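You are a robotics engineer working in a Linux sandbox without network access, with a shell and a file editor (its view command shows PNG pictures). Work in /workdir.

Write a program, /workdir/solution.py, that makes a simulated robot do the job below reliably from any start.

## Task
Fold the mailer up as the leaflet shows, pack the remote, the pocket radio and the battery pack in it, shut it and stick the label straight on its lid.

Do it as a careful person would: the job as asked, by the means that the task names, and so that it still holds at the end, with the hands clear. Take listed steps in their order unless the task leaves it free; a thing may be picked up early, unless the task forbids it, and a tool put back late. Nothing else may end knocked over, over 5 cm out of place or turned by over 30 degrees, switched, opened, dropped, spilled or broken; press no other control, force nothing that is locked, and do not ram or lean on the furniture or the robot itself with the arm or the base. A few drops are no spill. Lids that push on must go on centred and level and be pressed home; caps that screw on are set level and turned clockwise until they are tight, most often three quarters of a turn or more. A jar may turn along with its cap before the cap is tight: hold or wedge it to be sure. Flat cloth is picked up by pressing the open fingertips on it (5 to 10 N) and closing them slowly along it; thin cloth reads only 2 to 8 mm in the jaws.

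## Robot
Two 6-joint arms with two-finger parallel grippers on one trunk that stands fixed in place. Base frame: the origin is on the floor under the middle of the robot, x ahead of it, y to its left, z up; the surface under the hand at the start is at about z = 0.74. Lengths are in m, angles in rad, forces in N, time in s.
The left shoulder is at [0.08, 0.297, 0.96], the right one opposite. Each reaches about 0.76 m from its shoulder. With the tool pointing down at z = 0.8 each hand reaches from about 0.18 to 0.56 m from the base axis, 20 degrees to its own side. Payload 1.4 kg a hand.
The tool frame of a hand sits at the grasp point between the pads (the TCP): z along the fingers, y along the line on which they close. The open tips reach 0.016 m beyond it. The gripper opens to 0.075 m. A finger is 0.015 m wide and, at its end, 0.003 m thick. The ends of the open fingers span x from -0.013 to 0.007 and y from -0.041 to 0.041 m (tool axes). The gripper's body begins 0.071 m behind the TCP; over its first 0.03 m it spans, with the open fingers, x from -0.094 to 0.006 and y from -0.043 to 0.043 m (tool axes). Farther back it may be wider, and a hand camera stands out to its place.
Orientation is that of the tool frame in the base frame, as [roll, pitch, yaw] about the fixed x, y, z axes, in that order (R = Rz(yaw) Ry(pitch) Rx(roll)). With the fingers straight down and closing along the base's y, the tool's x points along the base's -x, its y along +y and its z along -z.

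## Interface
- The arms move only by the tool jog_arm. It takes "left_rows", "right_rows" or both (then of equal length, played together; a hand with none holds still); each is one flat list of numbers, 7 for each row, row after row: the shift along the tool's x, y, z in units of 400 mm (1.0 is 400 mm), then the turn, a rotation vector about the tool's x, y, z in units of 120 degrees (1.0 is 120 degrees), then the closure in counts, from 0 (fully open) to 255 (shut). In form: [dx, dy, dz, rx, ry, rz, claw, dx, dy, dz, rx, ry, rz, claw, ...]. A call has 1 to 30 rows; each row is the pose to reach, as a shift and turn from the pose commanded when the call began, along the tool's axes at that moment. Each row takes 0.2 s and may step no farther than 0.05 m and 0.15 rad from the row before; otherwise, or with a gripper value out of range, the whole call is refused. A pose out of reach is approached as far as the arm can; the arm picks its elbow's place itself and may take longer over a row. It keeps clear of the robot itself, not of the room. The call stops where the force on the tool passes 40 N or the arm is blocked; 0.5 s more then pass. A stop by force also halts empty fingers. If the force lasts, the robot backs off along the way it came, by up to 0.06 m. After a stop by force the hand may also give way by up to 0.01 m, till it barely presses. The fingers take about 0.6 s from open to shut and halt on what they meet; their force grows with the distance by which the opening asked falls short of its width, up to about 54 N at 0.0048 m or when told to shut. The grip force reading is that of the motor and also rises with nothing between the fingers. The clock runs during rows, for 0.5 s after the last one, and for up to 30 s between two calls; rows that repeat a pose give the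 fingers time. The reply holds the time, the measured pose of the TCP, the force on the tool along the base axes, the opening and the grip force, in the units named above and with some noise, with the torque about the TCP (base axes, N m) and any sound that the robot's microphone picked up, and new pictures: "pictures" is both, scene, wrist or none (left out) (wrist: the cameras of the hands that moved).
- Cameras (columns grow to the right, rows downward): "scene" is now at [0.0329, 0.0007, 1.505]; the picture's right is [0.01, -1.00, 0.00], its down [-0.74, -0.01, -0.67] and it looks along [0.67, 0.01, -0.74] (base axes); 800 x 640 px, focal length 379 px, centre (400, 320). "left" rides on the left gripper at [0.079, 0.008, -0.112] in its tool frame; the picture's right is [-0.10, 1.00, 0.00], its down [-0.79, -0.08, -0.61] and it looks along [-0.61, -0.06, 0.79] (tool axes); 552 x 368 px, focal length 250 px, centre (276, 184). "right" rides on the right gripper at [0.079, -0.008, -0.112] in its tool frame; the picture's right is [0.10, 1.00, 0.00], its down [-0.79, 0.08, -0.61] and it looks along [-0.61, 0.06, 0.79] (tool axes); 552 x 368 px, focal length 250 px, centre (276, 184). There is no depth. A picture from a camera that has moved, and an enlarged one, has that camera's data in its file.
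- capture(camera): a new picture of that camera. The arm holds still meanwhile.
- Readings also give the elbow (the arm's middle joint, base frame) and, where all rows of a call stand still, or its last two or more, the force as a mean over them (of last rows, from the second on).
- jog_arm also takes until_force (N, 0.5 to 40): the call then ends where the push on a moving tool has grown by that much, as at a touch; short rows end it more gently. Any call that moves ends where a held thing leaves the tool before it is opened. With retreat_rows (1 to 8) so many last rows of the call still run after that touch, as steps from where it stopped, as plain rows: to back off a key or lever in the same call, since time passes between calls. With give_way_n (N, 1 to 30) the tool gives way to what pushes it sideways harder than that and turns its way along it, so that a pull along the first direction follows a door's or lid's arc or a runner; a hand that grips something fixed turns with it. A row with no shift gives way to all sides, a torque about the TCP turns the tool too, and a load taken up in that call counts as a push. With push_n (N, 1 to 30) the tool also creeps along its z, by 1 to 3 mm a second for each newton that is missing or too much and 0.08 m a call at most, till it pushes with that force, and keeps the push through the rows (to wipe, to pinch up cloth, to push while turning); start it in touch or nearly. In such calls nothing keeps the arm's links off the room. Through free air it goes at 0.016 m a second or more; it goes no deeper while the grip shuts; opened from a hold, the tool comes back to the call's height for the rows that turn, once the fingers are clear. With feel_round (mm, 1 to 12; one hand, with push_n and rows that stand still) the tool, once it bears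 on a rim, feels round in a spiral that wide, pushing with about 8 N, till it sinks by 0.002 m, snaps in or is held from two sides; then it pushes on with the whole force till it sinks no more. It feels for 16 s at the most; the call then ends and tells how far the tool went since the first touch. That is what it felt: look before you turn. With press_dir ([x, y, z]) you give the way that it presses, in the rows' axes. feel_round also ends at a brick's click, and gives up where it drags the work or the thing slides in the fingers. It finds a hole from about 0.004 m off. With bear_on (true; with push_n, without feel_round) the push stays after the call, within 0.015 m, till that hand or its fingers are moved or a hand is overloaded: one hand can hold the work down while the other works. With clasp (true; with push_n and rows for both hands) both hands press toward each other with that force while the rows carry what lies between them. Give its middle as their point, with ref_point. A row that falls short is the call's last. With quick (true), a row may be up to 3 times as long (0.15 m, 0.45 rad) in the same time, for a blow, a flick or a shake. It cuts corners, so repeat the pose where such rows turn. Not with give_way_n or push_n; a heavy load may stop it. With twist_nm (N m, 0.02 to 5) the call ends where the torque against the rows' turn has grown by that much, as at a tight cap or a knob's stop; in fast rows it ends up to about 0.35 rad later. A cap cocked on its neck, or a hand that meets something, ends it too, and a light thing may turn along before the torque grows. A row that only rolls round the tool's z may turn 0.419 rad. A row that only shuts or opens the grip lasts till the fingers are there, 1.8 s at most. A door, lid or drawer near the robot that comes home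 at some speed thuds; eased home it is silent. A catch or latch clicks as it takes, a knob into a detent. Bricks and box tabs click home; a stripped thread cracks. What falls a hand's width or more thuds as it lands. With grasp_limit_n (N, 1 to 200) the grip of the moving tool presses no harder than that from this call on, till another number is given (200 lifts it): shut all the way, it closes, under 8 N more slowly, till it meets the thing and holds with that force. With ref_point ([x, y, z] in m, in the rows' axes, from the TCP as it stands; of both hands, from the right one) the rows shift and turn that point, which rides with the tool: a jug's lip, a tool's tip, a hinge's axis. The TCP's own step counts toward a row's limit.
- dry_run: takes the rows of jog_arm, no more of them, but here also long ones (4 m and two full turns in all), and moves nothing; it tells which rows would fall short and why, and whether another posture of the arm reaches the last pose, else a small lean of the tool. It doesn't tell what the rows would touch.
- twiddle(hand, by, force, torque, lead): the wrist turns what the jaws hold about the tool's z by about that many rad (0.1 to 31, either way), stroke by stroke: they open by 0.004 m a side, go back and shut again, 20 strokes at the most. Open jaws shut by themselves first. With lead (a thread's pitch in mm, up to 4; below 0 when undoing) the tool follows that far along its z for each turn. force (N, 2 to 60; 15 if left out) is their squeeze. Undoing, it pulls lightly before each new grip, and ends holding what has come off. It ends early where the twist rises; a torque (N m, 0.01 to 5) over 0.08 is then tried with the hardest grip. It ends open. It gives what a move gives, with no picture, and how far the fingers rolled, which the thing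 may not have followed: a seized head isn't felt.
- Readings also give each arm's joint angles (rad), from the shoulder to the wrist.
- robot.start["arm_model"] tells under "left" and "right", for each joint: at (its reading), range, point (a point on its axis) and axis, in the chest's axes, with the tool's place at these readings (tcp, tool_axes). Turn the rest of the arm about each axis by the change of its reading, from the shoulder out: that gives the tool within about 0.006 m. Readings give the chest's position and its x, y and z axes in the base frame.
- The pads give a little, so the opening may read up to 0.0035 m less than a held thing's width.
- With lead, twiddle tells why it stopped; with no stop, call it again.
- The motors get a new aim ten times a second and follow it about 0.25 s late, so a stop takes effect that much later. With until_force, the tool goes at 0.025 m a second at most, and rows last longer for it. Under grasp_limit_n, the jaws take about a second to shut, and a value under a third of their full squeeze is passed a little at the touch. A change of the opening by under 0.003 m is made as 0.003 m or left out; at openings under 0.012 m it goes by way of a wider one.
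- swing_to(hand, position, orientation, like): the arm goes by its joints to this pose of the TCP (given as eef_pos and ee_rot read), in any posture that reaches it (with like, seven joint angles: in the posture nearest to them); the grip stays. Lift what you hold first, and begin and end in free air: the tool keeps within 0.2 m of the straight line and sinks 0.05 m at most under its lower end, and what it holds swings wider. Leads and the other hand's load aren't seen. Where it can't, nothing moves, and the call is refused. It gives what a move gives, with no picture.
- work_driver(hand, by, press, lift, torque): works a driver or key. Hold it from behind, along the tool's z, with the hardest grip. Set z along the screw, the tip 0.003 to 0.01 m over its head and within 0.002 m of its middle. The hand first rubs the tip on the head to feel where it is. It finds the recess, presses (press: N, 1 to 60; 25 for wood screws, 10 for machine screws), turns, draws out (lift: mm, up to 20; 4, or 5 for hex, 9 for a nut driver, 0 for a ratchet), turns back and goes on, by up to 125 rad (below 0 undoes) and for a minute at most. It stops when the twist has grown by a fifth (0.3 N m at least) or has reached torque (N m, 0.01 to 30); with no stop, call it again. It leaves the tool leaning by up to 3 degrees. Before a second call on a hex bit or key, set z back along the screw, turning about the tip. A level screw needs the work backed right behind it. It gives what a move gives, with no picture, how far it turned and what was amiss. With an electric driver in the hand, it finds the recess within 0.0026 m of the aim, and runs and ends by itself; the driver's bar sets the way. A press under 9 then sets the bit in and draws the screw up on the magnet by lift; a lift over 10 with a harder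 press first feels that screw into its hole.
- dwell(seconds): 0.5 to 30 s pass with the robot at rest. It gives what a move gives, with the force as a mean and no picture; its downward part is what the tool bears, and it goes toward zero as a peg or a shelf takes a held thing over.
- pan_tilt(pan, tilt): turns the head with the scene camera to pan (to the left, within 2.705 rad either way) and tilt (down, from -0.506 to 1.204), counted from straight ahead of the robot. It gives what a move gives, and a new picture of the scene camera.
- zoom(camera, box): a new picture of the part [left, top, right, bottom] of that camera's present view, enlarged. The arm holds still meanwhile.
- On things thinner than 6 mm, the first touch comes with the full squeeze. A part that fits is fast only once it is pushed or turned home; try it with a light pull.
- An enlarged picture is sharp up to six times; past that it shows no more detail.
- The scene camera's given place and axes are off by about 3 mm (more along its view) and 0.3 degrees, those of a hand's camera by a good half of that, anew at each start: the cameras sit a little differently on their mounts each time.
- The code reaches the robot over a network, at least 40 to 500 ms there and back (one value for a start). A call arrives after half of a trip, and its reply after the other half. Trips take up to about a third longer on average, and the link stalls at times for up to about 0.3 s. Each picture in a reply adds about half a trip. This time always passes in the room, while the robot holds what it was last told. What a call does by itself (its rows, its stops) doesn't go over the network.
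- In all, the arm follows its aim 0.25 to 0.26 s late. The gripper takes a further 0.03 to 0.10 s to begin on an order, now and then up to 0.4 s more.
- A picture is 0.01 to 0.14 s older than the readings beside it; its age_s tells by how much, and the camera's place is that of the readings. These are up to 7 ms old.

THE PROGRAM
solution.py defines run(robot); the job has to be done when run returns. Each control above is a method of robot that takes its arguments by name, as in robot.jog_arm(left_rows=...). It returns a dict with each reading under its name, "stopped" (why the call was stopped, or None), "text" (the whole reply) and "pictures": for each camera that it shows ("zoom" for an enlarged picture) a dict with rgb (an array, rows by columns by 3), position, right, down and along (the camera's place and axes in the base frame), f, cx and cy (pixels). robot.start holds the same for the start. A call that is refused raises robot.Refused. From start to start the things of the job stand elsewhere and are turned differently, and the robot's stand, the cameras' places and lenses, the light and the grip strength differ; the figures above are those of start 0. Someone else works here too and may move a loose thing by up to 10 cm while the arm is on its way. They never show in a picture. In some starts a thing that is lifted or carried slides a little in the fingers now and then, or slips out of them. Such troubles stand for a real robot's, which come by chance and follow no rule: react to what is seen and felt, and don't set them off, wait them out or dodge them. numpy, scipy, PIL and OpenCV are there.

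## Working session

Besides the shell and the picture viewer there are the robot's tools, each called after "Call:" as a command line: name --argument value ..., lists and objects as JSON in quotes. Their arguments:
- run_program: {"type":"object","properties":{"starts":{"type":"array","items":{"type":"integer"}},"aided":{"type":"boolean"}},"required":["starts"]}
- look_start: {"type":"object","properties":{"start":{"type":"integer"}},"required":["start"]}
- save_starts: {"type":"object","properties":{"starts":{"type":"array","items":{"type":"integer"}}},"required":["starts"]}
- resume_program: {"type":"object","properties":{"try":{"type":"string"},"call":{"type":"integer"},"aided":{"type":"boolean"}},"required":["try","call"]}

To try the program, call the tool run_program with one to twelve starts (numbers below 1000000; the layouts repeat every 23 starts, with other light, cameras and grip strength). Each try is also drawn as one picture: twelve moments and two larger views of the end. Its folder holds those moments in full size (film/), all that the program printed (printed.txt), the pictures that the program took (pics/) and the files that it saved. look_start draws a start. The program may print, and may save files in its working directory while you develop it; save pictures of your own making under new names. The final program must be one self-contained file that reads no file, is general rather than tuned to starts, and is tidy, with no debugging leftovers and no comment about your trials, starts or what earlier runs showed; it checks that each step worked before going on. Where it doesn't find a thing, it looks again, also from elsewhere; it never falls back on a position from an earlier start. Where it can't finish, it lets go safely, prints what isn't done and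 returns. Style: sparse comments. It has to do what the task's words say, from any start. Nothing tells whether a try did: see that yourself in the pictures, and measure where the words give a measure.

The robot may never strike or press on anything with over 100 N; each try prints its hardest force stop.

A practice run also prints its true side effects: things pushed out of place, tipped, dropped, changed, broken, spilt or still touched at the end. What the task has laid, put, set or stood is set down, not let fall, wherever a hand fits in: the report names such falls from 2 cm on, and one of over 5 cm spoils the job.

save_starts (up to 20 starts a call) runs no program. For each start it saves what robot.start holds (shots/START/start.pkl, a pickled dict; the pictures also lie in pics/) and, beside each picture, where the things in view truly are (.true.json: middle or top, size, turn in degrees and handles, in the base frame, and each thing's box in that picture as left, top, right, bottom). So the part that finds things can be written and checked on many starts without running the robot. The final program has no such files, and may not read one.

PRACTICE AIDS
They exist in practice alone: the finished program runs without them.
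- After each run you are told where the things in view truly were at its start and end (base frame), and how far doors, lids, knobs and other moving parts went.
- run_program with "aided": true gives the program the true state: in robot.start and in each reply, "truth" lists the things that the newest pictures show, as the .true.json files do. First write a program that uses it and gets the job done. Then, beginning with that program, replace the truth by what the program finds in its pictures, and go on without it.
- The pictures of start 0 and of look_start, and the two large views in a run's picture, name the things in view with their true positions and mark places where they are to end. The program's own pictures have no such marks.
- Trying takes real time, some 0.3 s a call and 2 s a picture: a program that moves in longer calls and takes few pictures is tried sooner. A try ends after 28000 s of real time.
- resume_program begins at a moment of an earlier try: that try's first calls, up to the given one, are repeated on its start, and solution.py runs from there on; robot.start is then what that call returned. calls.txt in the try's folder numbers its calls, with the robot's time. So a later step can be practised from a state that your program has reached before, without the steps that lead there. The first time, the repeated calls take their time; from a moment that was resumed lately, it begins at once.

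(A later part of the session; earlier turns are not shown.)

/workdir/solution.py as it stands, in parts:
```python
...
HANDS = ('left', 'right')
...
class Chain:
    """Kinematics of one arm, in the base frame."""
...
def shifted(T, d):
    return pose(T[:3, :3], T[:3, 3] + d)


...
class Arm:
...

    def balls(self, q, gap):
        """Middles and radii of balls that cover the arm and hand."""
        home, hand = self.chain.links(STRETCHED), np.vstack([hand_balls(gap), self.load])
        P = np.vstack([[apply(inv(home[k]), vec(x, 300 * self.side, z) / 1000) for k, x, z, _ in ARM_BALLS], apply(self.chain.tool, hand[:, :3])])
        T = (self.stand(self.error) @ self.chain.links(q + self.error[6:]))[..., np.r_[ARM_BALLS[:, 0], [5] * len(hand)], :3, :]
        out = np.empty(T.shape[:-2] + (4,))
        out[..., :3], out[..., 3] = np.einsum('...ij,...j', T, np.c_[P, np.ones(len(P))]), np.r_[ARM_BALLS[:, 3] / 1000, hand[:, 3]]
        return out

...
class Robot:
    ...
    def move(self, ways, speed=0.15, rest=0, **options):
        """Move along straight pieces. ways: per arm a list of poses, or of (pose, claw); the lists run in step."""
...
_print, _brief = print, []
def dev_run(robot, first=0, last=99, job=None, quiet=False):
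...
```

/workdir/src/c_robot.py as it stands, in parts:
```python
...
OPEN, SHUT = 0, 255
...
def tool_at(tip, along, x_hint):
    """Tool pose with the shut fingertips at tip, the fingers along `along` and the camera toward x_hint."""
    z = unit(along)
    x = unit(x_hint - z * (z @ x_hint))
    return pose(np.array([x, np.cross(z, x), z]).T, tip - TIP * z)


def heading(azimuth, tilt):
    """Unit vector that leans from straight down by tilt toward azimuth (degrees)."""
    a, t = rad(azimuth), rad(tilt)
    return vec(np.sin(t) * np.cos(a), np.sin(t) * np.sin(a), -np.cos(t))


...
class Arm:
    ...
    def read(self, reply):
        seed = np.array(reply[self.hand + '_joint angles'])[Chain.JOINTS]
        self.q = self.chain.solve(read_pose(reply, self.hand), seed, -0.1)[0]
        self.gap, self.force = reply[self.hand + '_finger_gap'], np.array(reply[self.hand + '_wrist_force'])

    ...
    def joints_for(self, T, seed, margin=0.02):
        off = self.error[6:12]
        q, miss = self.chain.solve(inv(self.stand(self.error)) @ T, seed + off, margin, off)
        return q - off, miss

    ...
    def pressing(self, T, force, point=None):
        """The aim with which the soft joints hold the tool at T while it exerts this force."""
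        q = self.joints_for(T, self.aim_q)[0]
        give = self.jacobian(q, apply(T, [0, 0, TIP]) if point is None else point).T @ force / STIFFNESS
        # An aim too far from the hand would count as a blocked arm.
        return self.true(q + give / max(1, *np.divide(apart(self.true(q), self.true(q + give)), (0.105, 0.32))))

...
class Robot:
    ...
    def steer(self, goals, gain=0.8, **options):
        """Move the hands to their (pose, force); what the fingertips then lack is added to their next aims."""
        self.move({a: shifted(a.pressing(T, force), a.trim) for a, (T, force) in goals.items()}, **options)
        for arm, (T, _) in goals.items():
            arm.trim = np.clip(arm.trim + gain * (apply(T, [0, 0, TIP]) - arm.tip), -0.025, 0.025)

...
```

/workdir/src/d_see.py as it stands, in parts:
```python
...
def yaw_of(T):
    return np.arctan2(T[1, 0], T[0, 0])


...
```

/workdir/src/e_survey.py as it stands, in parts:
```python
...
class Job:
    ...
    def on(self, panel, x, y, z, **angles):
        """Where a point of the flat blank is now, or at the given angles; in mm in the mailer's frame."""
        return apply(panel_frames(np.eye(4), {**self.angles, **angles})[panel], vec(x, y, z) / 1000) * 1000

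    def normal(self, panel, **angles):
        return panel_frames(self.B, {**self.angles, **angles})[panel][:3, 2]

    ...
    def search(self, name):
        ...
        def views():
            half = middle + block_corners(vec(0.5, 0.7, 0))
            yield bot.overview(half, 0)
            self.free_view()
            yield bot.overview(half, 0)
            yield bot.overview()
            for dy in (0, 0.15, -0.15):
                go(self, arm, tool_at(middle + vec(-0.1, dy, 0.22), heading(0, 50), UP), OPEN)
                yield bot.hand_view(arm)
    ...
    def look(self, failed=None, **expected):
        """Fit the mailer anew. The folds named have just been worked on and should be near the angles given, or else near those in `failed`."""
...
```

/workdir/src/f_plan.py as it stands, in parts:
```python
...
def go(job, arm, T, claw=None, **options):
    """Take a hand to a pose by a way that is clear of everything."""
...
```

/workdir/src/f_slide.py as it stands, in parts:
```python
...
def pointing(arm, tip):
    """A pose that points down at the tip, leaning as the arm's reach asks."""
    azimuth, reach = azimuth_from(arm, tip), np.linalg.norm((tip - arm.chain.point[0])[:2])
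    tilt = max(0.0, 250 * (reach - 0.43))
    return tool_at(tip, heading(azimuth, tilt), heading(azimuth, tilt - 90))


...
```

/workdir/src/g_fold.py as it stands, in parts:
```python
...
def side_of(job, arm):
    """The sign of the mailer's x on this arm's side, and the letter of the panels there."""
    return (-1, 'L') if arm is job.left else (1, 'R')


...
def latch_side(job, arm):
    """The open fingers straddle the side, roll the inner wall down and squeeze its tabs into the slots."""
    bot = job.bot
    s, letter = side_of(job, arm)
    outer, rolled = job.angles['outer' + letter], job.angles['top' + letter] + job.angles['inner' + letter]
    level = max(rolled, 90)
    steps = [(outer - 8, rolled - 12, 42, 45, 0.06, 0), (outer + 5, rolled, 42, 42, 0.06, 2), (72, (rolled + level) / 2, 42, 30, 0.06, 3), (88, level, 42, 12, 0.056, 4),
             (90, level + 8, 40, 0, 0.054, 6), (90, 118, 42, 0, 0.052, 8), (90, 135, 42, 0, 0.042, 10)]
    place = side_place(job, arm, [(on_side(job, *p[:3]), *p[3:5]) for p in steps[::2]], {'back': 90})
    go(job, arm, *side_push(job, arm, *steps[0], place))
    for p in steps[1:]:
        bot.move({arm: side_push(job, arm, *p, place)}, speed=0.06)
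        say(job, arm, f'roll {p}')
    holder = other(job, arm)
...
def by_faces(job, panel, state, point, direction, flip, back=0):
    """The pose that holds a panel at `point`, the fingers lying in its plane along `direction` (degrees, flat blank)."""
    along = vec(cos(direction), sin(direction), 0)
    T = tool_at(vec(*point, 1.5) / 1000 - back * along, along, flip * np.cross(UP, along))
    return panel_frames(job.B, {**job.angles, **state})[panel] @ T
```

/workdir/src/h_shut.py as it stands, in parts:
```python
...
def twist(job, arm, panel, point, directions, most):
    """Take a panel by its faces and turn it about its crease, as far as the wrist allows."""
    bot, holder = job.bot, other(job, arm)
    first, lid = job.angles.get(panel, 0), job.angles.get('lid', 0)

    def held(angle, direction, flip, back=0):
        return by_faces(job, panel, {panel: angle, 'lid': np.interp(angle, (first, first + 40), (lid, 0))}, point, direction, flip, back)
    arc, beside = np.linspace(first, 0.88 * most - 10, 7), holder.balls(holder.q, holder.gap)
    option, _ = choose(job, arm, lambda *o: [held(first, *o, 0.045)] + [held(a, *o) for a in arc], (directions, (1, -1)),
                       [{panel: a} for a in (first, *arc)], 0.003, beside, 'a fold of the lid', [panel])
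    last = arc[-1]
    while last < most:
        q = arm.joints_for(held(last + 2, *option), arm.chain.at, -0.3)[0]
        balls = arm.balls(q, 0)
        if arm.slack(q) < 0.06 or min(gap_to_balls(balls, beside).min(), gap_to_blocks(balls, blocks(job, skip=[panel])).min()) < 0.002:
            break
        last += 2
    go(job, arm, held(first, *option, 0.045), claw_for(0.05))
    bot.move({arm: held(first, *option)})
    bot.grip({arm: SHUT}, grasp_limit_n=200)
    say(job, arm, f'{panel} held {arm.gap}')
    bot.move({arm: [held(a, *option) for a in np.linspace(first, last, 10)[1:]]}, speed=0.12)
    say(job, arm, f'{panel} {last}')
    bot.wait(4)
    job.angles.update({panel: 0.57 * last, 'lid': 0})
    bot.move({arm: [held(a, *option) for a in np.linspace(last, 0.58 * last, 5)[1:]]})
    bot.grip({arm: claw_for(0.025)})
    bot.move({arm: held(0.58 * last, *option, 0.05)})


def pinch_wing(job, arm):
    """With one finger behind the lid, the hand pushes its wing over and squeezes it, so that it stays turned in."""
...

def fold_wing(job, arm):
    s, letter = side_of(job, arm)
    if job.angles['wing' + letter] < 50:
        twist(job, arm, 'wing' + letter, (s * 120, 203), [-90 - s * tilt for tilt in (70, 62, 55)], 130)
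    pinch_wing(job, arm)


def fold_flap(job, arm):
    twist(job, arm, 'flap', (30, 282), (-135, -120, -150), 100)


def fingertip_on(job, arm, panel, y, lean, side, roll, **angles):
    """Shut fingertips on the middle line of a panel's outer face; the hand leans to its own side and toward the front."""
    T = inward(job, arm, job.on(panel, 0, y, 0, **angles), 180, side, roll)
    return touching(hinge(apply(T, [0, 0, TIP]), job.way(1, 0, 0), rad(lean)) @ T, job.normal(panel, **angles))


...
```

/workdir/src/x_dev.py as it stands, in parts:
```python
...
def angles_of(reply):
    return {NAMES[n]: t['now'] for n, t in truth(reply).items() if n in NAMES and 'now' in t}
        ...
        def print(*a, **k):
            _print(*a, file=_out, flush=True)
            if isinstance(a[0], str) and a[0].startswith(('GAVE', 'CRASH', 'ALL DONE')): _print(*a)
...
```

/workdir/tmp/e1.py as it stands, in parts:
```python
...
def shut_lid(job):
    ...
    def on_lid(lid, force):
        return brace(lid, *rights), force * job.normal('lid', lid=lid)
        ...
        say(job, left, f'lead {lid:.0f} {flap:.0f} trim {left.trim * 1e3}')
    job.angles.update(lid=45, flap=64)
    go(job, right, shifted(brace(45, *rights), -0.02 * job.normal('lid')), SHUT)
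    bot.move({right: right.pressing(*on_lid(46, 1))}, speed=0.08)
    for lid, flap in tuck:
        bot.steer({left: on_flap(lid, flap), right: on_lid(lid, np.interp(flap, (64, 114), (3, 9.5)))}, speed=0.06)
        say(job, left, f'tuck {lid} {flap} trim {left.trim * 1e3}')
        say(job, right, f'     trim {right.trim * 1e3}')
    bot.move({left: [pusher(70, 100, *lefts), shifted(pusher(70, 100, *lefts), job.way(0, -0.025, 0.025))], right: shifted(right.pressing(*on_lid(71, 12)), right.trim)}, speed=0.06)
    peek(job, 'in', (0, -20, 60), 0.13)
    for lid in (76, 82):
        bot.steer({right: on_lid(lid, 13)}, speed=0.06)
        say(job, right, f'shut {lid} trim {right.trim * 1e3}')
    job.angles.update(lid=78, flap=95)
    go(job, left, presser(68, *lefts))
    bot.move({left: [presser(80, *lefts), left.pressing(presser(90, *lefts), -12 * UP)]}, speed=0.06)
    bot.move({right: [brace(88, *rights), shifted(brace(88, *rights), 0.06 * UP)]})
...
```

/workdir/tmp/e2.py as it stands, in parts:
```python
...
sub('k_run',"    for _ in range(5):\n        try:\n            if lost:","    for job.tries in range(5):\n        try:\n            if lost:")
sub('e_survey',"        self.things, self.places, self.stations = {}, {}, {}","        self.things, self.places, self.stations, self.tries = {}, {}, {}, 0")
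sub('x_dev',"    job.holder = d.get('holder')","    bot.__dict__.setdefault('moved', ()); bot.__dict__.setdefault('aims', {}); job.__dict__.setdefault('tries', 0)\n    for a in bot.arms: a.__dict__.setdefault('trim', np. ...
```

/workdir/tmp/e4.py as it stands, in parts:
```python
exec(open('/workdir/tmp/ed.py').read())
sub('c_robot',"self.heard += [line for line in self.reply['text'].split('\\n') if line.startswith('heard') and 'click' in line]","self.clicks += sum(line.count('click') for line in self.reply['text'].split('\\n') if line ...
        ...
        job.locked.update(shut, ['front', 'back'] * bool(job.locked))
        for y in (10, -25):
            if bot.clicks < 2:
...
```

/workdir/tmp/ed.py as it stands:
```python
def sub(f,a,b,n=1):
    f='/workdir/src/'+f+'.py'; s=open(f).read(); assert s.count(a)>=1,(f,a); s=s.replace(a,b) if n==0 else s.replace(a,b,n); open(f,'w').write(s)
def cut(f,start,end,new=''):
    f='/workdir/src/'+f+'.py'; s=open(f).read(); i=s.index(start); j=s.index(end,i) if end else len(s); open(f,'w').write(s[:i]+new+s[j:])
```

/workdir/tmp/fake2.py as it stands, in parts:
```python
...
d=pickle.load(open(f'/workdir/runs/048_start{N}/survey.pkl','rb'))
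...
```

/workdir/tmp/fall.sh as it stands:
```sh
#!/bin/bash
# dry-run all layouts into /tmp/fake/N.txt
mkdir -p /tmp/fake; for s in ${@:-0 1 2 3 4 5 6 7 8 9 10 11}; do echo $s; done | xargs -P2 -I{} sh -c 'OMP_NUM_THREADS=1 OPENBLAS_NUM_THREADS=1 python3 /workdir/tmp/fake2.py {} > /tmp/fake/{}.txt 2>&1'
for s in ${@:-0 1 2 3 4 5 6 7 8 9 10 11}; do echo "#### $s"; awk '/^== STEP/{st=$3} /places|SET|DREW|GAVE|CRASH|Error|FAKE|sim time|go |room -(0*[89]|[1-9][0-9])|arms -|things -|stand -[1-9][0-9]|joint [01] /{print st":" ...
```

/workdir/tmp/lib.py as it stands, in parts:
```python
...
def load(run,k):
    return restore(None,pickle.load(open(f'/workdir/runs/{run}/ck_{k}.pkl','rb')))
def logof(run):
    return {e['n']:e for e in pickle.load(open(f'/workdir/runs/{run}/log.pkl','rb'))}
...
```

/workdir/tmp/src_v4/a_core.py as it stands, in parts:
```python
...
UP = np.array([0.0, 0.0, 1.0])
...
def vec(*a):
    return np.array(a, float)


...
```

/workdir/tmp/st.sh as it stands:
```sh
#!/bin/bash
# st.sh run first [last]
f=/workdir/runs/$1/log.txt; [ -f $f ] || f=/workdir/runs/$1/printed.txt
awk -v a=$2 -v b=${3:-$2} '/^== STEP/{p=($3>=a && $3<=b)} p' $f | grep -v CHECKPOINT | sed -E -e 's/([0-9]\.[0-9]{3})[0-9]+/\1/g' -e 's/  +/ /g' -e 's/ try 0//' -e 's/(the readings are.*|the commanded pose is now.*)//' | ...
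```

```bash
cd /workdir; W=150 tmp/st.sh 052_start9 12 14 | head -44; echo; W=150 tmp/st.sh 052_start10 13 15 | grep -v "gap 0" | head -34
```

```text
== STEP 12 raise the right side
 choose the side r [-15.0, 12.0] room 13 slack 0.50
280 tilted l [-22 -66 21] aim [-19 -67 21] F [0 2 3] (428 57 -90 t8) 
283 outer up r [101 -18 60] aim [84 -19 62] F [6 5 -0] (431 59 -88) topR=3 fearR=91 outerR=90 bearR=90
284 fold (90, 5, 15, 35, 0, 5) r [99 -18 89] aim [88 -19 91] F [2 5 -3] (431 59 -88) innerR=3 topR=6
285 fold (90, 10, 38, 32, 0, 5) r [87 -20 114] aim [83 -19 112] F [2 0 -0] (431 59 -88) innerR=8 topR=11
286 fold (90, 35, 38, 25, 0, 5) r [75 -20 106] aim [72 -21 98] F [2 -1 4] (431 59 -88) innerR=14 topR=22 bearR=93
287 fold (90, 60, 38, 20, 0, 5) r [63 -19 93] aim [70 -22 78] F [5 -6 3] (431 59 -88) topR=44 bearR=97
288 fold (80, 85, 38, 20, 0, 5) r [70 -18 85] aim [84 -23 65] F [-1 0 6] (431 59 -88) innerR=18 topR=49
289 fold (74, 98, 38, 20, 0, 5) r [73 -17 81] aim [92 -24 58] F [-4 3 6] (431 59 -88) innerR=26
290 held r [74 -17 81] aim [92 -24 58] F [-2 0 6] (431 59 -88) 
292 LOOK49 share 0.92 at [430 65 -88] moved [3 3 1] err [-1 6 -0] outerR:48/49 topR:34/26 innerR:5/12 | innerR=12 topR=26 outerR=49 fearR=88 bearR=87
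== STEP 13 stand the back wall up
295 carried l [-21 -70 7] aim [-44 -95 -27] F [-2 -4 19] (425 43 -91) 
296 LOOK50 share 0.91 at [424 49 -91] moved [-3 -1 -1] err [-1 6 0] topL:27/20 | 
 choose the lid r [180.0, 60.0, 45.0] room -2 slack 0.17 wingR:-2@1/fin15
298 upright r [81 46 149] aim [75 18 143] F [-1 10 -0] (424 42 -91) wingR=10 lid=12 flap=-6
300 LOOK51 share 0.92 at [424 48 -91] moved [-1 -1 -1] err [-0 6 -0] back:86/86 topL:27/20 topR:33/26 innerR:5/12 | wingR=2 back=86
== STEP 14 lock the right side
 choose the side r [-35.0, 28.0] room 1 slack 0.75 arm:1@3/fin14
302 roll (np.float64(52.639), np.float64(38.670), 42, 42, 0.06, 2) r [174 -30 77] aim [162 -28 81] F [5 2 -2] (424 42 -91) 
303 roll (72, np.float64(64.335), 42, 30, 0.06, 3) r [161 -12 82] aim [119 -34 78] F [16 -2 5] (435 60 -87) 
304 roll (88, 90, 42, 12, 0.056, 4) r [100 -29 70] aim [100 -43 53] F [8 -4 5] (435 60 -87) topR=58 outerR=90 innerR=21 bearR=95
305 roll (90, 98, 40, 0, 0.054, 6) r [98 -32 72] aim [101 -50 48] F [6 -6 7] (435 60 -87) topR=68 innerR=25
306 roll (90, 118, 42, 0, 0.052, 8) r [97 -32 69] aim [104 -55 30] F [2 -0 16] (435 60 -87) fearR=96 innerR=32
307 roll (90, 135, 42, 0, 0.042, 10) r [84 -32 44] aim [109 -61 16] F [-0 1 7] (435 60 -87) fearR=89 innerR=73 bearR=89 back=82
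308 gap 0.033 0.033 1.0 r [76 -26 34] aim [96 -45 8] F [-1 -0 6] (435 58 -87) innerR=79
309 gap 0.026 0.027 0.4 r [81 -24 33] aim [99 -45 8] F [-2 2 4] (435 58 -88) front=87 innerR=88
310 gap 0.019 0.019 3.4 r [83 -23 32] aim [103 -45 8] F [-3 3 3] (435 58 -88) innerR=94
 ! 311 jog_arm ['stopped in row 2 (right hand): the held thing left the tool; 
313 gap 0.014 0.013 2.6 r [86 -23 32] aim [101 -40 14] F [0 -1 6] (437 57 -88) innerR=103 topR=71
314 gap 0.010 0.011 10.4 r [87 -22 32] aim [109 -48 2] F [1 -2 12] (437 57 -88) innerR=107
315 gap 0.010 0.011 5.4 r [87 -19 25] aim [115 -57 -17] F [1 -0 14] (437 57 -88) 
317 gap 0.014 0.014 0.4 r [90 -22 23] aim [101 -40 14] F [-1 2 -1] (434 52 -90) topR=67
 ! 318 jog_arm ['stopped in row 5 (right hand): the held thing left the tool; 
320 gap 0.01 0.009 3.7 r [91 -21 22] aim [109 -48 2] F [0 2 6] (436 51 -90) innerR=112
321 gap 0.01 0.009 4.4 r [91 -21 20] aim [115 -57 -17] F [1 1 13] (436 51 -90) 
323 gap 0.014 0.014 0.1 r [92 -24 22] aim [101 -40 14] F [-0 3 -1] (435 50 -91) 
 ! 324 jog_arm ['stopped in row 5 (right hand): the held thing left the tool; 
326 gap 0.009 0.008 26.4 r [93 -23 20] aim [110 -48 2] F [1 1 6] (436 48 -92) 
327 gap 0.009 0.009 1.7 r [93 -22 16] aim [116 -57 -17] F [1 3 11] (436 48 -92) 
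329 gap 0.014 0.014 0.5 r [93 -24 20] aim [101 -40 14] F [-1 4 -2] (435 47 -92) topR=64
330 gap 0.009 0.009 4.7 r [94 -25 19] aim [110 -48 2] F [-2 4 6] (435 47 -92) innerR=115
331 gap 0.009 0.009 3.1 r [94 -23 17] aim [116 -57 -17] F [1 1 12] (435 47 -92) 

== STEP 13 stand the back wall up
201 carried l [-18 -68 9] aim [-48 -94 -22] F [-0 0 18] (391 52 -91) 
202 LOOK32 share 0.91 at [387 47 -91] moved [-3 -3 -1] err [-4 -5 -0] topL:31/23 | 
 choose the lid r [180.0, 40.0, 90.0] room 11 slack 0.33
204 upright r [76 46 152] aim [75 20 144] F [-1 10 2] (391 52 -91 t2) wingR=-8 flap=-3
206 LOOK33 share 0.91 at [387 47 -91] moved [0 -0 -0] err [-4 -4 -0] back:86/86 topL:31/23 topR:32/23 innerR:12/20 | wingR=-1 back=86
== STEP 14 lock the right side
 choose the side r [-35.0, 28.0] room 2 slack 0.58 arm:2@3/fin14
208 roll (np.float64(52.467), np.float64(44.032), 42, 42, 0.06, 2) r [158 -25 81] aim [159 -28 80] F [1 3 -3] (391 51 -91) outerR=58
209 roll (72, np.float64(67.016), 42, 30, 0.06, 3) r [117 -30 79] aim [118 -34 77] F [2 -2 0] (392 51 -91) topR=28 outerR=85
210 roll (88, 90, 42, 12, 0.056, 4) r [96 -33 61] aim [101 -43 55] F [3 -2 3] (392 51 -92) topR=68 innerR=36 outerR=90
211 roll (90, 98, 40, 0, 0.054, 6) r [93 -37 57] aim [101 -49 50] F [5 -2 2] (392 51 -92) topR=80
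212 roll (90, 118, 42, 0, 0.052, 8) r [93 -42 42] aim [104 -54 33] F [-1 2 3] (392 51 -92) topR=94 innerR=39
213 roll (90, 135, 42, 0, 0.042, 10) r [89 -43 34] aim [108 -59 19] F [3 -1 4] (392 51 -92) innerR=45
 ! 217 jog_arm ['stopped in row 2 (right hand): the held thing left the tool; 
 ! 218 jog_arm ['stopped in row 1 (right hand): the held thing left the tool; 
 ! 223 jog_arm ['heard: click, click']
227 LOOK34 share 0.89 unclear at [389 46 -92] moved [1 -1 -0] err [-4 -6 0] back:87/nan outerR:90/90 topR:85/80 innerR:95/99 | 
229 LOOK35 try 1 share 0.93 at [389 47 -92] moved [1 0 -0] err [-4 -5 0] back:87/88 topL:31/23 outerR:89/90 topR:85/80 innerR:95/99 | 
== STEP 15 lock the left side
234 LOOK36 share 0.91 at [385 47 -91] moved [-4 0 0] err [-4 -5 1] | 
237 clamped 0.002 r [20 -66 8] aim [20 -64 10] F [-0 -2 1] (388 52 -92) 
239 LOOK37 share 0.88 at [384 48 -91] moved [-1 0 0] err [-4 -4 -0] | 
 choose the side l [-35.0, 28.0] room -2 slack 0.61 flap:-2@3/arm7
241 roll (np.float64(42.717), np.float64(25.155), 42, 42, 0.06, 2) l [-187 -27 70] aim [-186 -28 69] F [-3 2 -0] (388 52 -91) outerL=48
242 roll (72, np.float64(57.577), 42, 30, 0.06, 3) l [-143 -20 83] aim [-121 -34 83] F [-6 6 0] (392 47 -93) innerL=-8 topL=7 outerL=81
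243 roll (88, 90, 42, 12, 0.056, 4) l [-128 -27 67] aim [-98 -43 57] F [-13 -4 9] (392 47 -93) topL=18 fearL=92 innerL=-4 outerL=90
244 roll (90, 98, 40, 0, 0.054, 6) l [-128 -30 73] aim [-98 -51 53] F [-13 -4 12] (392 47 -93) topL=28 innerL=1
245 roll (90, 118, 42, 0, 0.052, 8) l [-129 -30 66] aim [-101 -56 36] F [-7 2 20] (392 47 -93) 
246 roll (90, 135, 42, 0, 0.042, 10) l [-128 -30 57] aim [-104 -62 24] F [-10 -4 24] (392 47 -93) topL=31 bearL=93
 ! 247 jog_arm ['stopped in row 3 (left hand): the force on the tool passed its limit at 40 N (
lock the left side: a hand met something
256 LOOK38 share 0.83 at [392 18 -89] moved [7 -30 3] err [-4 -5 0] wingL:9/84 outerL:50/51 topL:29/23 | topL=23 outerL=51 fearL=88 wingL=84
259 clamped 0.002 r [20 -66 7] aim [20 -64 10] F [1 -1 1] (395 23 -88) bearL=90
```

```bash
cd /workdir; cat > tmp/b1.py <<'E'
exec(open('/workdir/tmp/lib.py').read())
import os
for s in range(12):
    r=f'052_start{s}'
    L=logof(r)
    for k in (6,7,13,14,15):
        if not os.path.exists(f'runs/{r}/ck_{k}.pkl'): continue
        j=load(r,k); n=max(i for i in L if i<=j.bot.calls)
        t={}
        for i in sorted(L):
            if i<=n: t.update(angles_of(L[i]))
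        print(s,k,' '.join(f"{n}={j.angles[n]:.0f}/{t.get(n,np.nan):.0f}" for n in ('back','lid','wingL','wingR','outerL','topL','innerL','outerR','topR','innerR')))
E
python3 tmp/b1.py
```

```text
0 6 back=87/142 lid=17/18 wingL=5/7 wingR=-1/0 outerL=-1/0 topL=1/0 innerL=1/0 outerR=-1/0 topR=0/-0 innerR=1/0
0 7 back=64/66 lid=18/16 wingL=7/7 wingR=0/0 outerL=-1/0 topL=0/0 innerL=1/0 outerR=-0/0 topR=0/-0 innerR=1/0
0 13 back=68/68 lid=16/16 wingL=7/7 wingR=1/0 outerL=51/51 topL=34/18 innerL=15/30 outerR=48/50 topR=39/21 innerR=3/19
0 14 back=84/84 lid=19/19 wingL=0/7 wingR=-1/-1 outerL=50/50 topL=34/17 innerL=15/29 outerR=48/50 topR=38/21 innerR=4/19
0 15 back=90/84 lid=17/18 wingL=0/7 wingR=-1/-1 outerL=49/49 topL=34/17 innerL=15/30 outerR=90/90 topR=85/76 innerR=95/103
3 6 back=89/145 lid=14/14 wingL=6/6 wingR=-6/-5 outerL=-0/0 topL=1/1 innerL=1/0 outerR=-0/0 topR=0/-0 innerR=1/0
3 7 back=64/65 lid=13/12 wingL=7/6 wingR=-5/-5 outerL=-0/0 topL=1/0 innerL=1/-0 outerR=0/0 topR=0/-0 innerR=1/0
3 13 back=70/70 lid=13/12 wingL=6/6 wingR=-4/-4 outerL=51/51 topL=33/23 innerL=4/14 outerR=44/50 topR=50/24 innerR=1/20
3 14 back=89/89 lid=13/16 wingL=-2/6 wingR=-6/-6 outerL=51/51 topL=33/23 innerL=4/14 outerR=46/50 topR=45/24 innerR=1/20
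3 15 back=90/87 lid=13/16 wingL=-1/6 wingR=-5/-5 outerL=52/52 topL=33/22 innerL=4/14 outerR=90/90 topR=85/82 innerR=95/97
5 6 back=113/86 lid=-3/32 wingL=7/7 wingR=7/-1 outerL=-0/-0 topL=0/-0 innerL=0/-0 outerR=0/0 topR=-0/-0 innerR=0/0
5 7 back=64/65 lid=28/27 wingL=6/7 wingR=-1/-1 outerL=-1/0 topL=0/-0 innerL=1/-0 outerR=0/0 topR=0/-0 innerR=1/0
6 6 back=86/142 lid=20/19 wingL=7/8 wingR=-1/0 outerL=1/0 topL=-0/0 innerL=-0/0 outerR=2/0 topR=0/-1 innerR=0/1
6 7 back=64/66 lid=19/16 wingL=9/8 wingR=0/0 outerL=-0/0 topL=0/0 innerL=0/0 outerR=1/0 topR=0/-1 innerR=0/1
6 13 back=67/67 lid=18/16 wingL=8/8 wingR=0/0 outerL=51/50 topL=39/26 innerL=14/25 outerR=48/50 topR=34/20 innerR=12/23
6 14 back=83/83 lid=19/24 wingL=5/8 wingR=-1/-1 outerL=50/50 topL=39/27 innerL=14/25 outerR=48/50 topR=31/20 innerR=13/23
6 15 back=90/84 lid=18/19 wingL=1/8 wingR=-1/-1 outerL=49/49 topL=39/27 innerL=14/25 outerR=90/90 topR=85/79 innerR=95/100
8 6 back=87/142 lid=17/18 wingL=5/6 wingR=-1/0 outerL=-0/0 topL=-0/0 innerL=0/-0 outerR=-0/0 topR=-0/-0 innerR=-0/0
8 7 back=62/64 lid=19/15 wingL=7/6 wingR=1/0 outerL=-1/0 topL=0/0 innerL=1/0 outerR=-1/0 topR=-0/-0 innerR=-0/0
8 13 back=66/67 lid=17/15 wingL=6/6 wingR=1/0 outerL=52/50 topL=33/18 innerL=11/26 outerR=46/50 topR=49/19 innerR=1/27
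8 14 back=83/84 lid=19/24 wingL=1/6 wingR=-1/-1 outerL=51/50 topL=33/18 innerL=11/26 outerR=46/50 topR=47/20 innerR=1/27
8 15 back=90/85 lid=17/24 wingL=1/6 wingR=-1/-1 outerL=50/51 topL=33/18 innerL=11/26 outerR=90/90 topR=85/78 innerR=95/101
9 6 back=88/143 lid=16/18 wingL=9/10 wingR=-7/-6 outerL=-0/0 topL=1/0 innerL=1/0 outerR=1/0 topR=-0/-0 innerR=-0/0
9 7 back=65/66 lid=16/15 wingL=10/10 wingR=-6/-6 outerL=-0/0 topL=1/0 innerL=1/0 outerR=0/0 topR=-0/-0 innerR=-0/0
9 13 back=70/70 lid=16/15 wingL=10/10 wingR=-6/-6 outerL=37/37 topL=27/20 innerL=1/6 outerR=48/49 topR=34/26 innerR=5/12
9 14 back=86/86 lid=13/12 wingL=10/10 wingR=1/2 outerL=36/37 topL=27/20 innerL=1/6 outerR=48/49 topR=33/26 innerR=5/12
10 6 back=90/146 lid=15/16 wingL=7/8 wingR=-1/0 outerL=-0/0 topL=1/0 innerL=1/0 outerR=0/0 topR=0/-0 innerR=0/0
10 7 back=64/65 lid=15/13 wingL=9/8 wingR=0/0 outerL=-1/0 topL=1/0 innerL=1/0 outerR=0/0 topR=0/-0 innerR=0/0
10 13 back=69/68 lid=14/13 wingL=9/8 wingR=0/0 outerL=38/38 topL=31/23 innerL=-3/0 outerR=48/50 topR=34/23 innerR=10/20
10 14 back=86/86 lid=15/14 wingL=10/8 wingR=-1/-1 outerL=38/38 topL=31/23 innerL=-3/0 outerR=47/50 topR=32/23 innerR=12/20
10 15 back=90/88 lid=15/14 wingL=11/8 wingR=-1/-1 outerL=38/38 topL=31/23 innerL=-3/0 outerR=90/90 topR=85/80 innerR=95/99
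11 6 back=88/87 lid=28/29 wingL=5/6 wingR=-2/-1 outerL=-0/0 topL=0/0 innerL=0/-0 outerR=-0/0 topR=0/-0 innerR=0/0
11 7 back=63/65 lid=27/25 wingL=7/6 wingR=-1/-1 outerL=0/0 topL=0/0 innerL=1/-0 outerR=0/0 topR=0/-0 innerR=1/0
11 13 back=73/72 lid=25/25 wingL=6/7 wingR=-0/-1 outerL=48/47 topL=30/23 innerL=3/10 outerR=46/50 topR=53/26 innerR=1/24
11 14 back=81/80 lid=27/36 wingL=7/7 wingR=-2/-2 outerL=48/47 topL=30/23 innerL=3/10 outerR=44/50 topR=52/27 innerR=1/24
11 15 back=90/80 lid=30/31 wingL=6/7 wingR=-2/-2 outerL=48/46 topL=30/23 innerL=3/10 outerR=90/52 topR=85/32 innerR=95/72
```

```bash
cd /workdir; cat > tmp/e5.py <<'E'
exec(open('/workdir/tmp/ed.py').read())
sub('e_survey',"go(self, arm, tool_at(middle + vec(-0.1, dy, 0.22), heading(0, 50), UP), OPEN)","go(self, arm, pointing(arm, middle + vec(-0.14, dy, 0.22)), OPEN)")
sub('h_shut',"""    def held(angle, direction, flip, back=0):
        return by_faces(job, panel, {panel: angle, 'lid': np.interp(angle, (first, first + 40), (lid, 0))}, point, direction, flip, back)
""","""    def state(angle):
        return {panel: angle, 'lid': np.interp(angle, (first, first + 40), (lid, 0))}

    def held(angle, direction, flip, back=0):
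        return by_faces(job, panel, state(angle), point, direction, flip, back)
""")
sub('h_shut',"job.angles.update({panel: 0.57 * last, 'lid': 0})","job.angles.update(state(0.57 * last))")
cut('h_shut',"def fold_wing","def fold_flap",'''def twist_wing(job, arm, most):
    s, letter = side_of(job, arm)
    twist(job, arm, 'wing' + letter, (s * 120, 203), [-90 - s * tilt for tilt in (70, 62, 55)], most)


def fold_wing(job, arm):
    if job.angles['wing' + side_of(job, arm)[1]] < 50:
        twist_wing(job, arm, 130)
    pinch_wing(job, arm)


''')
sub('g_fold',"""    outer, rolled = job.angles['outer' + letter], job.angles['top' + letter] + job.angles['inner' + letter]
    level""","""    if s * job.on('inner' + letter, s * 238, 0, 0)[0] > 138 and job.on('wing' + letter, s * 148, 185, 3)[1] < 63:
        # The rising side would catch on the rim of the lid's wing.
        twist_wing(job, arm, -36)
        job.look(**{'wing' + letter: -16})
    outer, rolled = job.angles['outer' + letter], job.angles['top' + letter] + job.angles['inner' + letter]
    level""")
E
python3 tmp/e5.py; tmp/fall.sh 0 1 3 10; grep -A14 "STEP 25" /tmp/fake/3.txt; grep -A8 "STEP 5 " /tmp/fake/3.txt;  grep -A12 "STEP 15" /tmp/fake/3.txt
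```

```text
#### 0
1:places [0.39 0.03] [0.39 0.19] [0.39 0.05]
1:  SET battery pack [0.4  0.44]
15:  choose the top of a wall l [15.0, 180.0] room -8 slack 0.31 wingL:-8@0/body6
17:  SET remote [0.427 0.05 ]
18:  choose the radio l [0.0, 0.0, 0.0, 34.0, -1.0, 0.0] room -12 slack 0.54 outerL:-12@3/body12 topL:-11@3/body12 fearL:-8@3/body12 innerL:-6@3/body1
18:  SET radio [0.371 0.022]
19:  SET battery pack [0.369 0.102]
21:  FAKE holder vs wingL 45
22:  FAKE holder vs flap -8
23:  FAKE holder vs wingR 34
26:sim time 926 calls 378 looks 40 cpu 41
#### 1
1:places [0.39 0.13] [0.39 0.23] [0.39 0.08]
1:  SET remote [0.42 0.5 ]
1:  SET radio [0.3 0.6]
5:   call 76 rows 9 ['right'] joint 51 arms 353 stand 16 things -19 <<<<<<
5:   call 77 rows 23 ['left'] joint 43 arms 253 stand 16 things -19 <<<<<<
5:   call 78 rows 3 ['left'] joint 51 arms 247 stand 16 things -19 <<<<<<
5:   call 79 rows 3 ['left'] joint 51 arms 240 stand 16 things -19 <<<<<<
5:   call 80 rows 2 ['left'] joint 51 arms 237 stand 16 things -19 <<<<<<
5:   call 81 rows 2 ['left'] joint 51 arms 236 stand 16 things -19 <<<<<<
5:   call 82 rows 1 ['left'] joint 51 arms 236 stand 16 things -19 <<<<<<
5:   call 83 rows 1 ['left'] joint 51 arms 237 stand 16 things -19 <<<<<<
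5:   call 84 rows 1 ['left'] joint 51 arms 238 stand 16 things -19 <<<<<<
5:   call 85 rows 2 ['left'] joint 51 arms 225 stand 16 things -19 <<<<<<
5:   call 86 rows 2 ['left'] joint 51 arms 229 stand 16 things -19 <<<<<<
5:   call 87 rows 6 ['left'] joint 51 arms 232 stand 16 things -19 <<<<<<
5:   call 88 rows 6 ['left'] joint 51 arms 231 stand 16 things -19 <<<<<<
5:   call 89 rows 6 ['left'] joint 51 arms 231 stand 16 things -19 <<<<<<
5:   call 90 rows 6 ['left'] joint 51 arms 231 stand 16 things -19 <<<<<<
5:   call 91 rows 11 ['left'] joint 32 arms 234 stand 16 things -19 <<<<<<
5:   call 92 rows 4 ['right'] joint 40 arms 265 stand 38 things -10 <<<<<<
12:  choose the side r [-15.0, 28.0] room -11 slack 0.70 feeder:-11@0/arm8
12:   call 145 rows 12 ['right'] joint 45 arms 141 stand 53 things -5 <<<<<<
12:   call 146 rows 3 ['left'] joint 32 arms 262 stand 68 things -5 <<<<<<
12:   call 147 rows 5 ['right'] joint 32 arms 231 stand 69 things -2 <<<<<<
14:   call 164 rows 12 ['right'] joint 29 arms 150 stand 65 things -6 <<<<<<
14:  choose the top of a wall r [25.0, 135.0] room -15 slack 0.80 wingR:-15@0/body5
14:   call 185 rows 13 ['right'] joint 74 arms 90 stand 94 things -9 <<<<<<
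14:   call 188 rows 12 ['right'] joint 74 arms 88 stand 93 things -4 <<<<<<
15:  choose the top of a wall l [15.0, 180.0] room -8 slack 0.40 wingL:-8@0/body6
17:  SET remote [0.427 0.08 ]
18:  SET radio [0.371 0.052]
19:  choose the battery pack l [3.0, 0.0, 0.0, 34.0, -1.0, 0.0] room -10 slack 0.37 topL:-10@3/fin15 innerL:-9@3/fin15 outerL:-6@3/fin15 bearL:-6@3/fi
19:  SET battery pack [0.369 0.132]
20:   call 274 rows 4 ['right'] joint 15 arms 392 stand 75 things -10 <<<<<<
20:   call 275 rows 13 ['left'] joint 10 arms 281 stand 75 things -2 <<<<<<
20:   call 276 rows 21 ['left'] joint 17 arms 162 stand 75 things -2 <<<<<<
20:   call 277 rows 9 ['left'] joint 10 arms 172 stand 75 things -2 <<<<<<
21:  FAKE holder vs wingL 48
21:   call 278 rows 17 ['left'] joint 10 arms 239 stand 75 things -2 <<<<<<
21:   call 279 rows 2 ['left'] joint 45 arms 202 stand 75 things -2 <<<<<<
21:   call 280 rows 1 ['left'] joint 45 arms 214 stand 75 things -2 <<<<<<
21:   call 281 rows 27 ['left'] joint 38 arms 27 stand 70 things -2 <<<<<<
21:   call 283 rows 12 ['left'] joint 38 arms 37 stand 68 things -2 <<<<<<
21:   call 284 rows 1 ['left'] joint 38 arms 151 stand 74 things -2 <<<<<<
21:   call 285 rows 2 ['left'] joint 28 arms 158 stand 34 things -2 <<<<<<
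21:   call 286 rows 17 ['left'] joint 30 arms 177 stand 35 things -2 <<<<<<
21:   call 287 rows 17 ['left'] joint 36 arms 207 stand 75 things -2 <<<<<<
21:   call 288 rows 6 ['left'] joint 52 arms 175 stand 75 things -2 <<<<<<
21:   call 289 rows 4 ['left'] joint 57 arms 154 stand 75 things -2 <<<<<<
21:   call 290 rows 4 ['left'] joint 52 arms 151 stand 75 things -2 <<<<<<
21:   call 292 rows 7 ['left'] joint 54 arms 148 stand 75 things -2 <<<<<<
21:   call 293 rows 3 ['left'] joint 50 arms 170 stand 75 things -2 <<<<<<
22:   call 294 rows 14 ['left'] joint 15 arms 228 stand 75 things -2 <<<<<<
22:   call 295 rows 3 ['right'] joint 15 arms 393 stand 88 things -10 <<<<<<
22:  FAKE holder vs flap -4
23:  FAKE holder vs wingR 32
23:  choose a wing r [55.0, 0.0] room -14 slack 0.64 flap:-14@1/fin10
25:GAVE UP a pose is out of the right arm's reach (0, 0.025) ['insist:69', 'shut_lid:1956', 'steer:570', 'move:526', 'note_miss:532']
25:sim time 819 calls 341 looks 36 cpu 36
#### 3
1:places [0.39 0.  ] [0.39 0.1 ] [0.39 0.05]
1:  SET radio [0.46 0.36]
1:  SET battery pack [0.32 0.34]
15:  choose the top of a wall l [15.0, 180.0] room -8 slack 0.31 wingL:-8@0/body6
17:  SET remote [0.427 0.05 ]
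18:  SET radio [0.371 0.022]
19:  SET battery pack [0.369 0.102]
21:  FAKE holder vs wingL 45
22:  FAKE holder vs flap -8
23:  FAKE holder vs wingR 34
26:sim time 917 calls 381 looks 38 cpu 38
#### 10
1:places [0.39 0.  ] [0.39 0.08] [0.39 0.05]
1:  SET radio [0.46 0.32]
1:  SET battery pack [0.42 0.5 ]
15:  choose the top of a wall l [15.0, 180.0] room -8 slack 0.31 wingL:-8@0/body6
17:  SET remote [0.427 0.05 ]
18:  SET radio [0.371 0.022]
19:  SET battery pack [0.369 0.102]
21:  FAKE holder vs wingL 46
22:  FAKE holder vs flap -8
23:  FAKE holder vs wingR 34
25:GAVE UP a pose is out of the right arm's reach (0, 0.024) ['insist:69', 'shut_lid:1956', 'steer:570', 'move:526', 'note_miss:532']
25:sim time 804 calls 340 looks 37 cpu 34
== STEP 25 shut the lid
  choose the tuck flap l [0.0, 30.0, 0.0] room 15 slack 0.34
  choose the lid r [-10.0, 30.0, 0.0] room 19 slack 0.52
== STEP 26 stick the label on
  choose the label r [0.0, -1.0, 40.0, 48.0] room 22 slack 0.26
  choose a place to hold the mailer l [-20.0, 25.0, 180.0, 35.0, 0.0] room 21 slack 1.01
ALL DONE
sim time 917 calls 381 looks 38 cpu 38
== STEP 5 raise the back wall
  choose the lid l [16.0, 50.0, -90.0] room -3 slack 0.66 wingL:-3@0/fin9 lid:-2@12/body12 flap:-1@4/fin9
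  choose a place to hold the mailer r [205.0, 10.0, 180.0, 35.0, 0.0] room 21 slack 0.62
== STEP 6 lean the lid back
  choose the lid l [115.0, 55.0, 90.0] room 12 slack 0.47
== STEP 7 fold a left ear in
  choose an ear l [25.0, 0.0, 45.0, 135.0] room 8 slack 0.28
== STEP 8 fold a left ear in
  choose an ear l [10.0, -35.0, 63.0, 90.0] room 0 slack 0.18 bearL:0@1/fin6 fearL:1@14/fin12
== STEP 15 lock the left side
  choose the side l [-15.0, 28.0] room 20 slack 0.65
  choose the top of a wall l [15.0, 180.0] room -8 slack 0.31 wingL:-8@0/body6
  choose the top of a wall l [25.0, 180.0] room 21 slack 0.37
== STEP 16 open the lid wide
  choose the lid l [115.0, 65.0, 0.0] room 14 slack 0.49
== STEP 17 pack the remote
  choose the remote l [2.0, 0.0, 0.0, 0.0, -1.0, 0.0] room 1 slack 0.73 lid:1@3/fin12 innerR:1@3/fin13 topR:2@3/fin13
  SET remote [0.427 0.05 ]
== STEP 18 pack the radio
  choose the radio l [0.0, 0.0, 0.0, 12.0, -1.0, 0.0] room 0 slack 0.41 lid:0@3/arm7 flap:1@3/arm7
  SET radio [0.371 0.022]
== STEP 19 pack the battery pack
```

```bash
cd /workdir; grep -A6 "STEP 24" /tmp/fake/10.txt /tmp/fake/1.txt | cut -c1-200; python3 - <<'E'
exec(open('/workdir/tmp/lib.py').read())
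j=load('052_start10',25); print(j.B[:3,3],np.degrees(yaw_of(j.B)), np.degrees(yaw_of(j.stations['last'])), j.right.chain.range)
for lid in (45,70,90):
  for o in ((0,30,0),(-10,30,0),(0,20,0),(0,30,180),(0,30,45),(0,30,-45),(0,30,90)):
    T=fingertip_on(j,j.right,'lid',177,*o,lid=lid); q,m=j.right.joints_for(T,j.right.chain.at); j.right.aim_q=q
    q2,m2=j.right.joints_for(j.right.pressing(T,13*j.normal('lid',lid=lid)),q)
    print(lid,o,q.round(2),m.round(3),q2.round(2),m2.round(3))
E
```

```text
/tmp/fake/10.txt:== STEP 24 turn the box for the label
/tmp/fake/10.txt-  choose the label r [15.0, 1.0, 58.0, 40.0] room 8 slack 0.11
/tmp/fake/10.txt-== STEP 25 shut the lid
/tmp/fake/10.txt-  choose the tuck flap l [0.0, 30.0, 0.0] room 15 slack 0.51
/tmp/fake/10.txt-  choose the lid r [-10.0, 38.0, 0.0] room 17 slack 0.36
/tmp/fake/10.txt-GAVE UP a pose is out of the right arm's reach (0, 0.024) ['insist:69', 'shut_lid:1956', 'steer:570', 'move:526', 'note_miss:532']
/tmp/fake/10.txt-sim time 804 calls 340 looks 37 cpu 34
--
/tmp/fake/1.txt:== STEP 24 turn the box for the label
/tmp/fake/1.txt-  choose the label r [0.0, -1.0, 58.0, 48.0] room 14 slack 0.33
/tmp/fake/1.txt-== STEP 25 shut the lid
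/tmp/fake/1.txt-  choose the tuck flap l [0.0, 30.0, 0.0] room 15 slack 0.24
/tmp/fake/1.txt-  choose the lid r [-10.0, 30.0, 0.0] room 19 slack 0.44
/tmp/fake/1.txt-GAVE UP a pose is out of the right arm's reach (0, 0.025) ['insist:69', 'shut_lid:1956', 'steer:570', 'move:526', 'note_miss:532']
/tmp/fake/1.txt-sim time 819 calls 341 looks 36 cpu 36
[0.3828 0.0455 0.74  ] -77.7596171425002 -75.0 [[-2.5831  3.0194]
 [-1.5359  2.0595]
 [ 0.0349  3.0543]
 [-1.5359  1.5359]
 [ 0.0349  3.1067]
 [-2.0595  2.0595]]
45 (0, 30, 0) [ 0.67  0.83  1.15  0.92  1.07 -1.02] 0.0 [ 0.7   0.9   1.21  1.08  1.03 -0.98] 0.0
45 (-10, 30, 0) [ 0.64  1.07  0.71  1.29  0.99 -1.03] 0.0 [ 0.67  1.13  0.77  1.42  0.98 -1.01] 0.0
45 (0, 20, 0) [ 0.73  0.93  0.94  1.11  1.23 -0.99] 0.0 [ 0.76  1.    1.    1.25  1.17 -0.96] 0.0
45 (0, 30, 180) [0.52 0.79 1.41 0.79 1.04 1.96] 0.0 [0.55 0.85 1.47 0.93 1.1  1.91] 0.0
45 (0, 30, 45) [ 0.62  0.97  0.91  1.04  1.06 -0.28] 0.0 [ 0.65  1.04  0.97  1.18  1.05 -0.28] 0.0
45 (0, 30, -45) [ 0.68  0.7   1.41  0.79  1.07 -1.79] 0.0 [ 0.71  0.76  1.48  0.96  1.03 -1.76] 0.0
45 (0, 30, 90) [0.56 1.   0.91 1.04 1.05 0.44] 0.0 [0.59 1.07 0.97 1.17 1.08 0.41] 0.0
70 (0, 30, 0) [ 0.68  0.79  1.28  0.82  1.07 -1.  ] 0.0 [ 0.7   0.87  1.34  0.92  1.1  -0.99] 0.0
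70 (-10, 30, 0) [ 0.66  0.99  0.93  1.14  0.99 -1.02] 0.0 [ 0.67  1.07  0.98  1.2   1.04 -1.02] 0.0
70 (0, 20, 0) [ 0.74  0.88  1.1   0.99  1.23 -0.98] 0.0 [ 0.76  0.96  1.15  1.07  1.22 -0.96] 0.0
70 (0, 30, 180) [0.53 0.77 1.51 0.69 1.04 1.97] 0.0 [0.54 0.84 1.57 0.79 1.16 1.94] 0.0
70 (0, 30, 45) [ 0.63  0.91  1.09  0.92  1.06 -0.27] 0.0 [ 0.65  0.99  1.15  0.99  1.12 -0.28] 0.0
70 (0, 30, -45) [ 0.69  0.67  1.52  0.69  1.07 -1.78] 0.0 [ 0.71  0.75  1.59  0.81  1.09 -1.75] 0.0
70 (0, 30, 90) [0.57 0.95 1.09 0.91 1.05 0.45] 0.0 [0.59 1.02 1.14 0.97 1.14 0.42] 0.0
90 (0, 30, 0) [ 0.69  0.8   1.34  0.75  1.07 -1.  ] 0.0 [ 0.69  0.87  1.39  0.78  1.14 -1.  ] 0.0
90 (-10, 30, 0) [ 0.66  0.98  1.02  1.07  0.99 -1.01] 0.0 [ 0.66  1.05  1.05  1.06  1.08 -1.03] 0.0
90 (0, 20, 0) [ 0.75  0.88  1.17  0.92  1.23 -0.97] 0.0 [ 0.75  0.95  1.21  0.94  1.27 -0.98] 0.0
90 (0, 30, 180) [0.53 0.78 1.56 0.63 1.04 1.97] 0.0 [0.53 0.86 1.6  0.67 1.2  1.97] 0.0
90 (0, 30, 45) [ 0.64  0.91  1.16  0.84  1.06 -0.26] 0.0 [ 0.64  0.99  1.2   0.85  1.16 -0.29] 0.0
90 (0, 30, -45) [ 0.7   0.68  1.57  0.63  1.08 -1.77] 0.0 [ 0.7   0.76  1.62  0.69  1.14 -1.76] 0.0
90 (0, 30, 90) [0.58 0.95 1.16 0.84 1.05 0.45] 0.0 [0.58 1.02 1.2  0.84 1.18 0.42] 0.0
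```

```bash
cd /workdir; cat > tmp/e6.py <<'E'
exec(open('/workdir/tmp/ed.py').read())
sub('c_robot',"""        self.move({a: shifted(a.pressing(T, force), a.trim) for a, (T, force) in goals.items()}, **options)
""","""        self.move({a: a.trimmed(T, force) for a, (T, force) in goals.items()}, **options)
""")
sub('c_robot',"""    def balls(self, q, gap):""","""    def trimmed(self, T, force):
        \"\"\"The same, with as much of the trim as is in reach.\"\"\"
        aims = np.array([shifted(self.pressing(T, force), share * self.trim) for share in (1, 0.7, 0.4, 0)])
        q, miss = self.joints_for(aims, self.aim_q)
        return aims[np.argmax((miss < 0.001) & (q[:, 2] > 0.3) | [False, False, False, True])]

    def balls(self, q, gap):""")
sub('h_shut',"right: shifted(right.pressing(*on_lid(71, 12)), right.trim)}","right: right.trimmed(*on_lid(71, 12))}")
sub('g_fold',"for y in (10, -25):","for y in (-10, -30):")
E
python3 tmp/e6.py; tmp/fall.sh 10 | tail -3
cat > tmp/multi.py <<'E'
"""multi.py first last run1 run2 ...: build a solution that resumes each of these runs at its checkpoint `first`"""
import sys,glob,pickle,base64,zlib
first,last=int(sys.argv[1]),int(sys.argv[2])
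parts=[open(f).read() for f in sorted(glob.glob('/workdir/src/[a-x]_*.py'))]
S={}
for r in sys.argv[3:]:
    k=first
    if ':' in r: r,k=r.split(':'); k=int(k)
    raw=open(f'/workdir/runs/{r}/ck_{k}.pkl','rb').read(); d=pickle.loads(raw)
    print(r,'resume at call',d['calls']); S[(r,k)]=([list(a['q']) for a in d['arms']],[list(c['at']) for c in d['chains']],base64.b64encode(zlib.compress(raw)))
parts.append('STATES = %r\n'%{k:([[float(x) for x in q] for q in v[0]],v[2]) for k,v in S.items()})
parts.append('''
def run(robot):
    global STATE
    now = np.array([np.array(robot.start[h + '_joint angles'])[Chain.JOINTS] for h in HANDS])
    key = min(STATES, key=lambda k: abs(now - STATES[k][0]).sum())
    STATE = STATES[key][1]
    _print('resuming', key, '%%.3f' %% abs(now - STATES[key][0]).sum())
    dev_run(robot, key[1], %d if key[1] == %d else key[1] + %d, quiet=True)
'''%(last,first,last-first))
s=''.join(parts); compile(s,'solution.py','exec'); open('/workdir/solution.py','w').write(s)
E
python3 tmp/multi.py 25 99 052_start3 052_start10 052_start6 052_start0
```

```text
22:  FAKE holder vs flap -8
23:  FAKE holder vs wingR 34
26:sim time 928 calls 384 looks 39 cpu 38
052_start3 resume at call 378
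052_start10 resume at call 403
052_start6 resume at call 504
052_start0 resume at call 457
```

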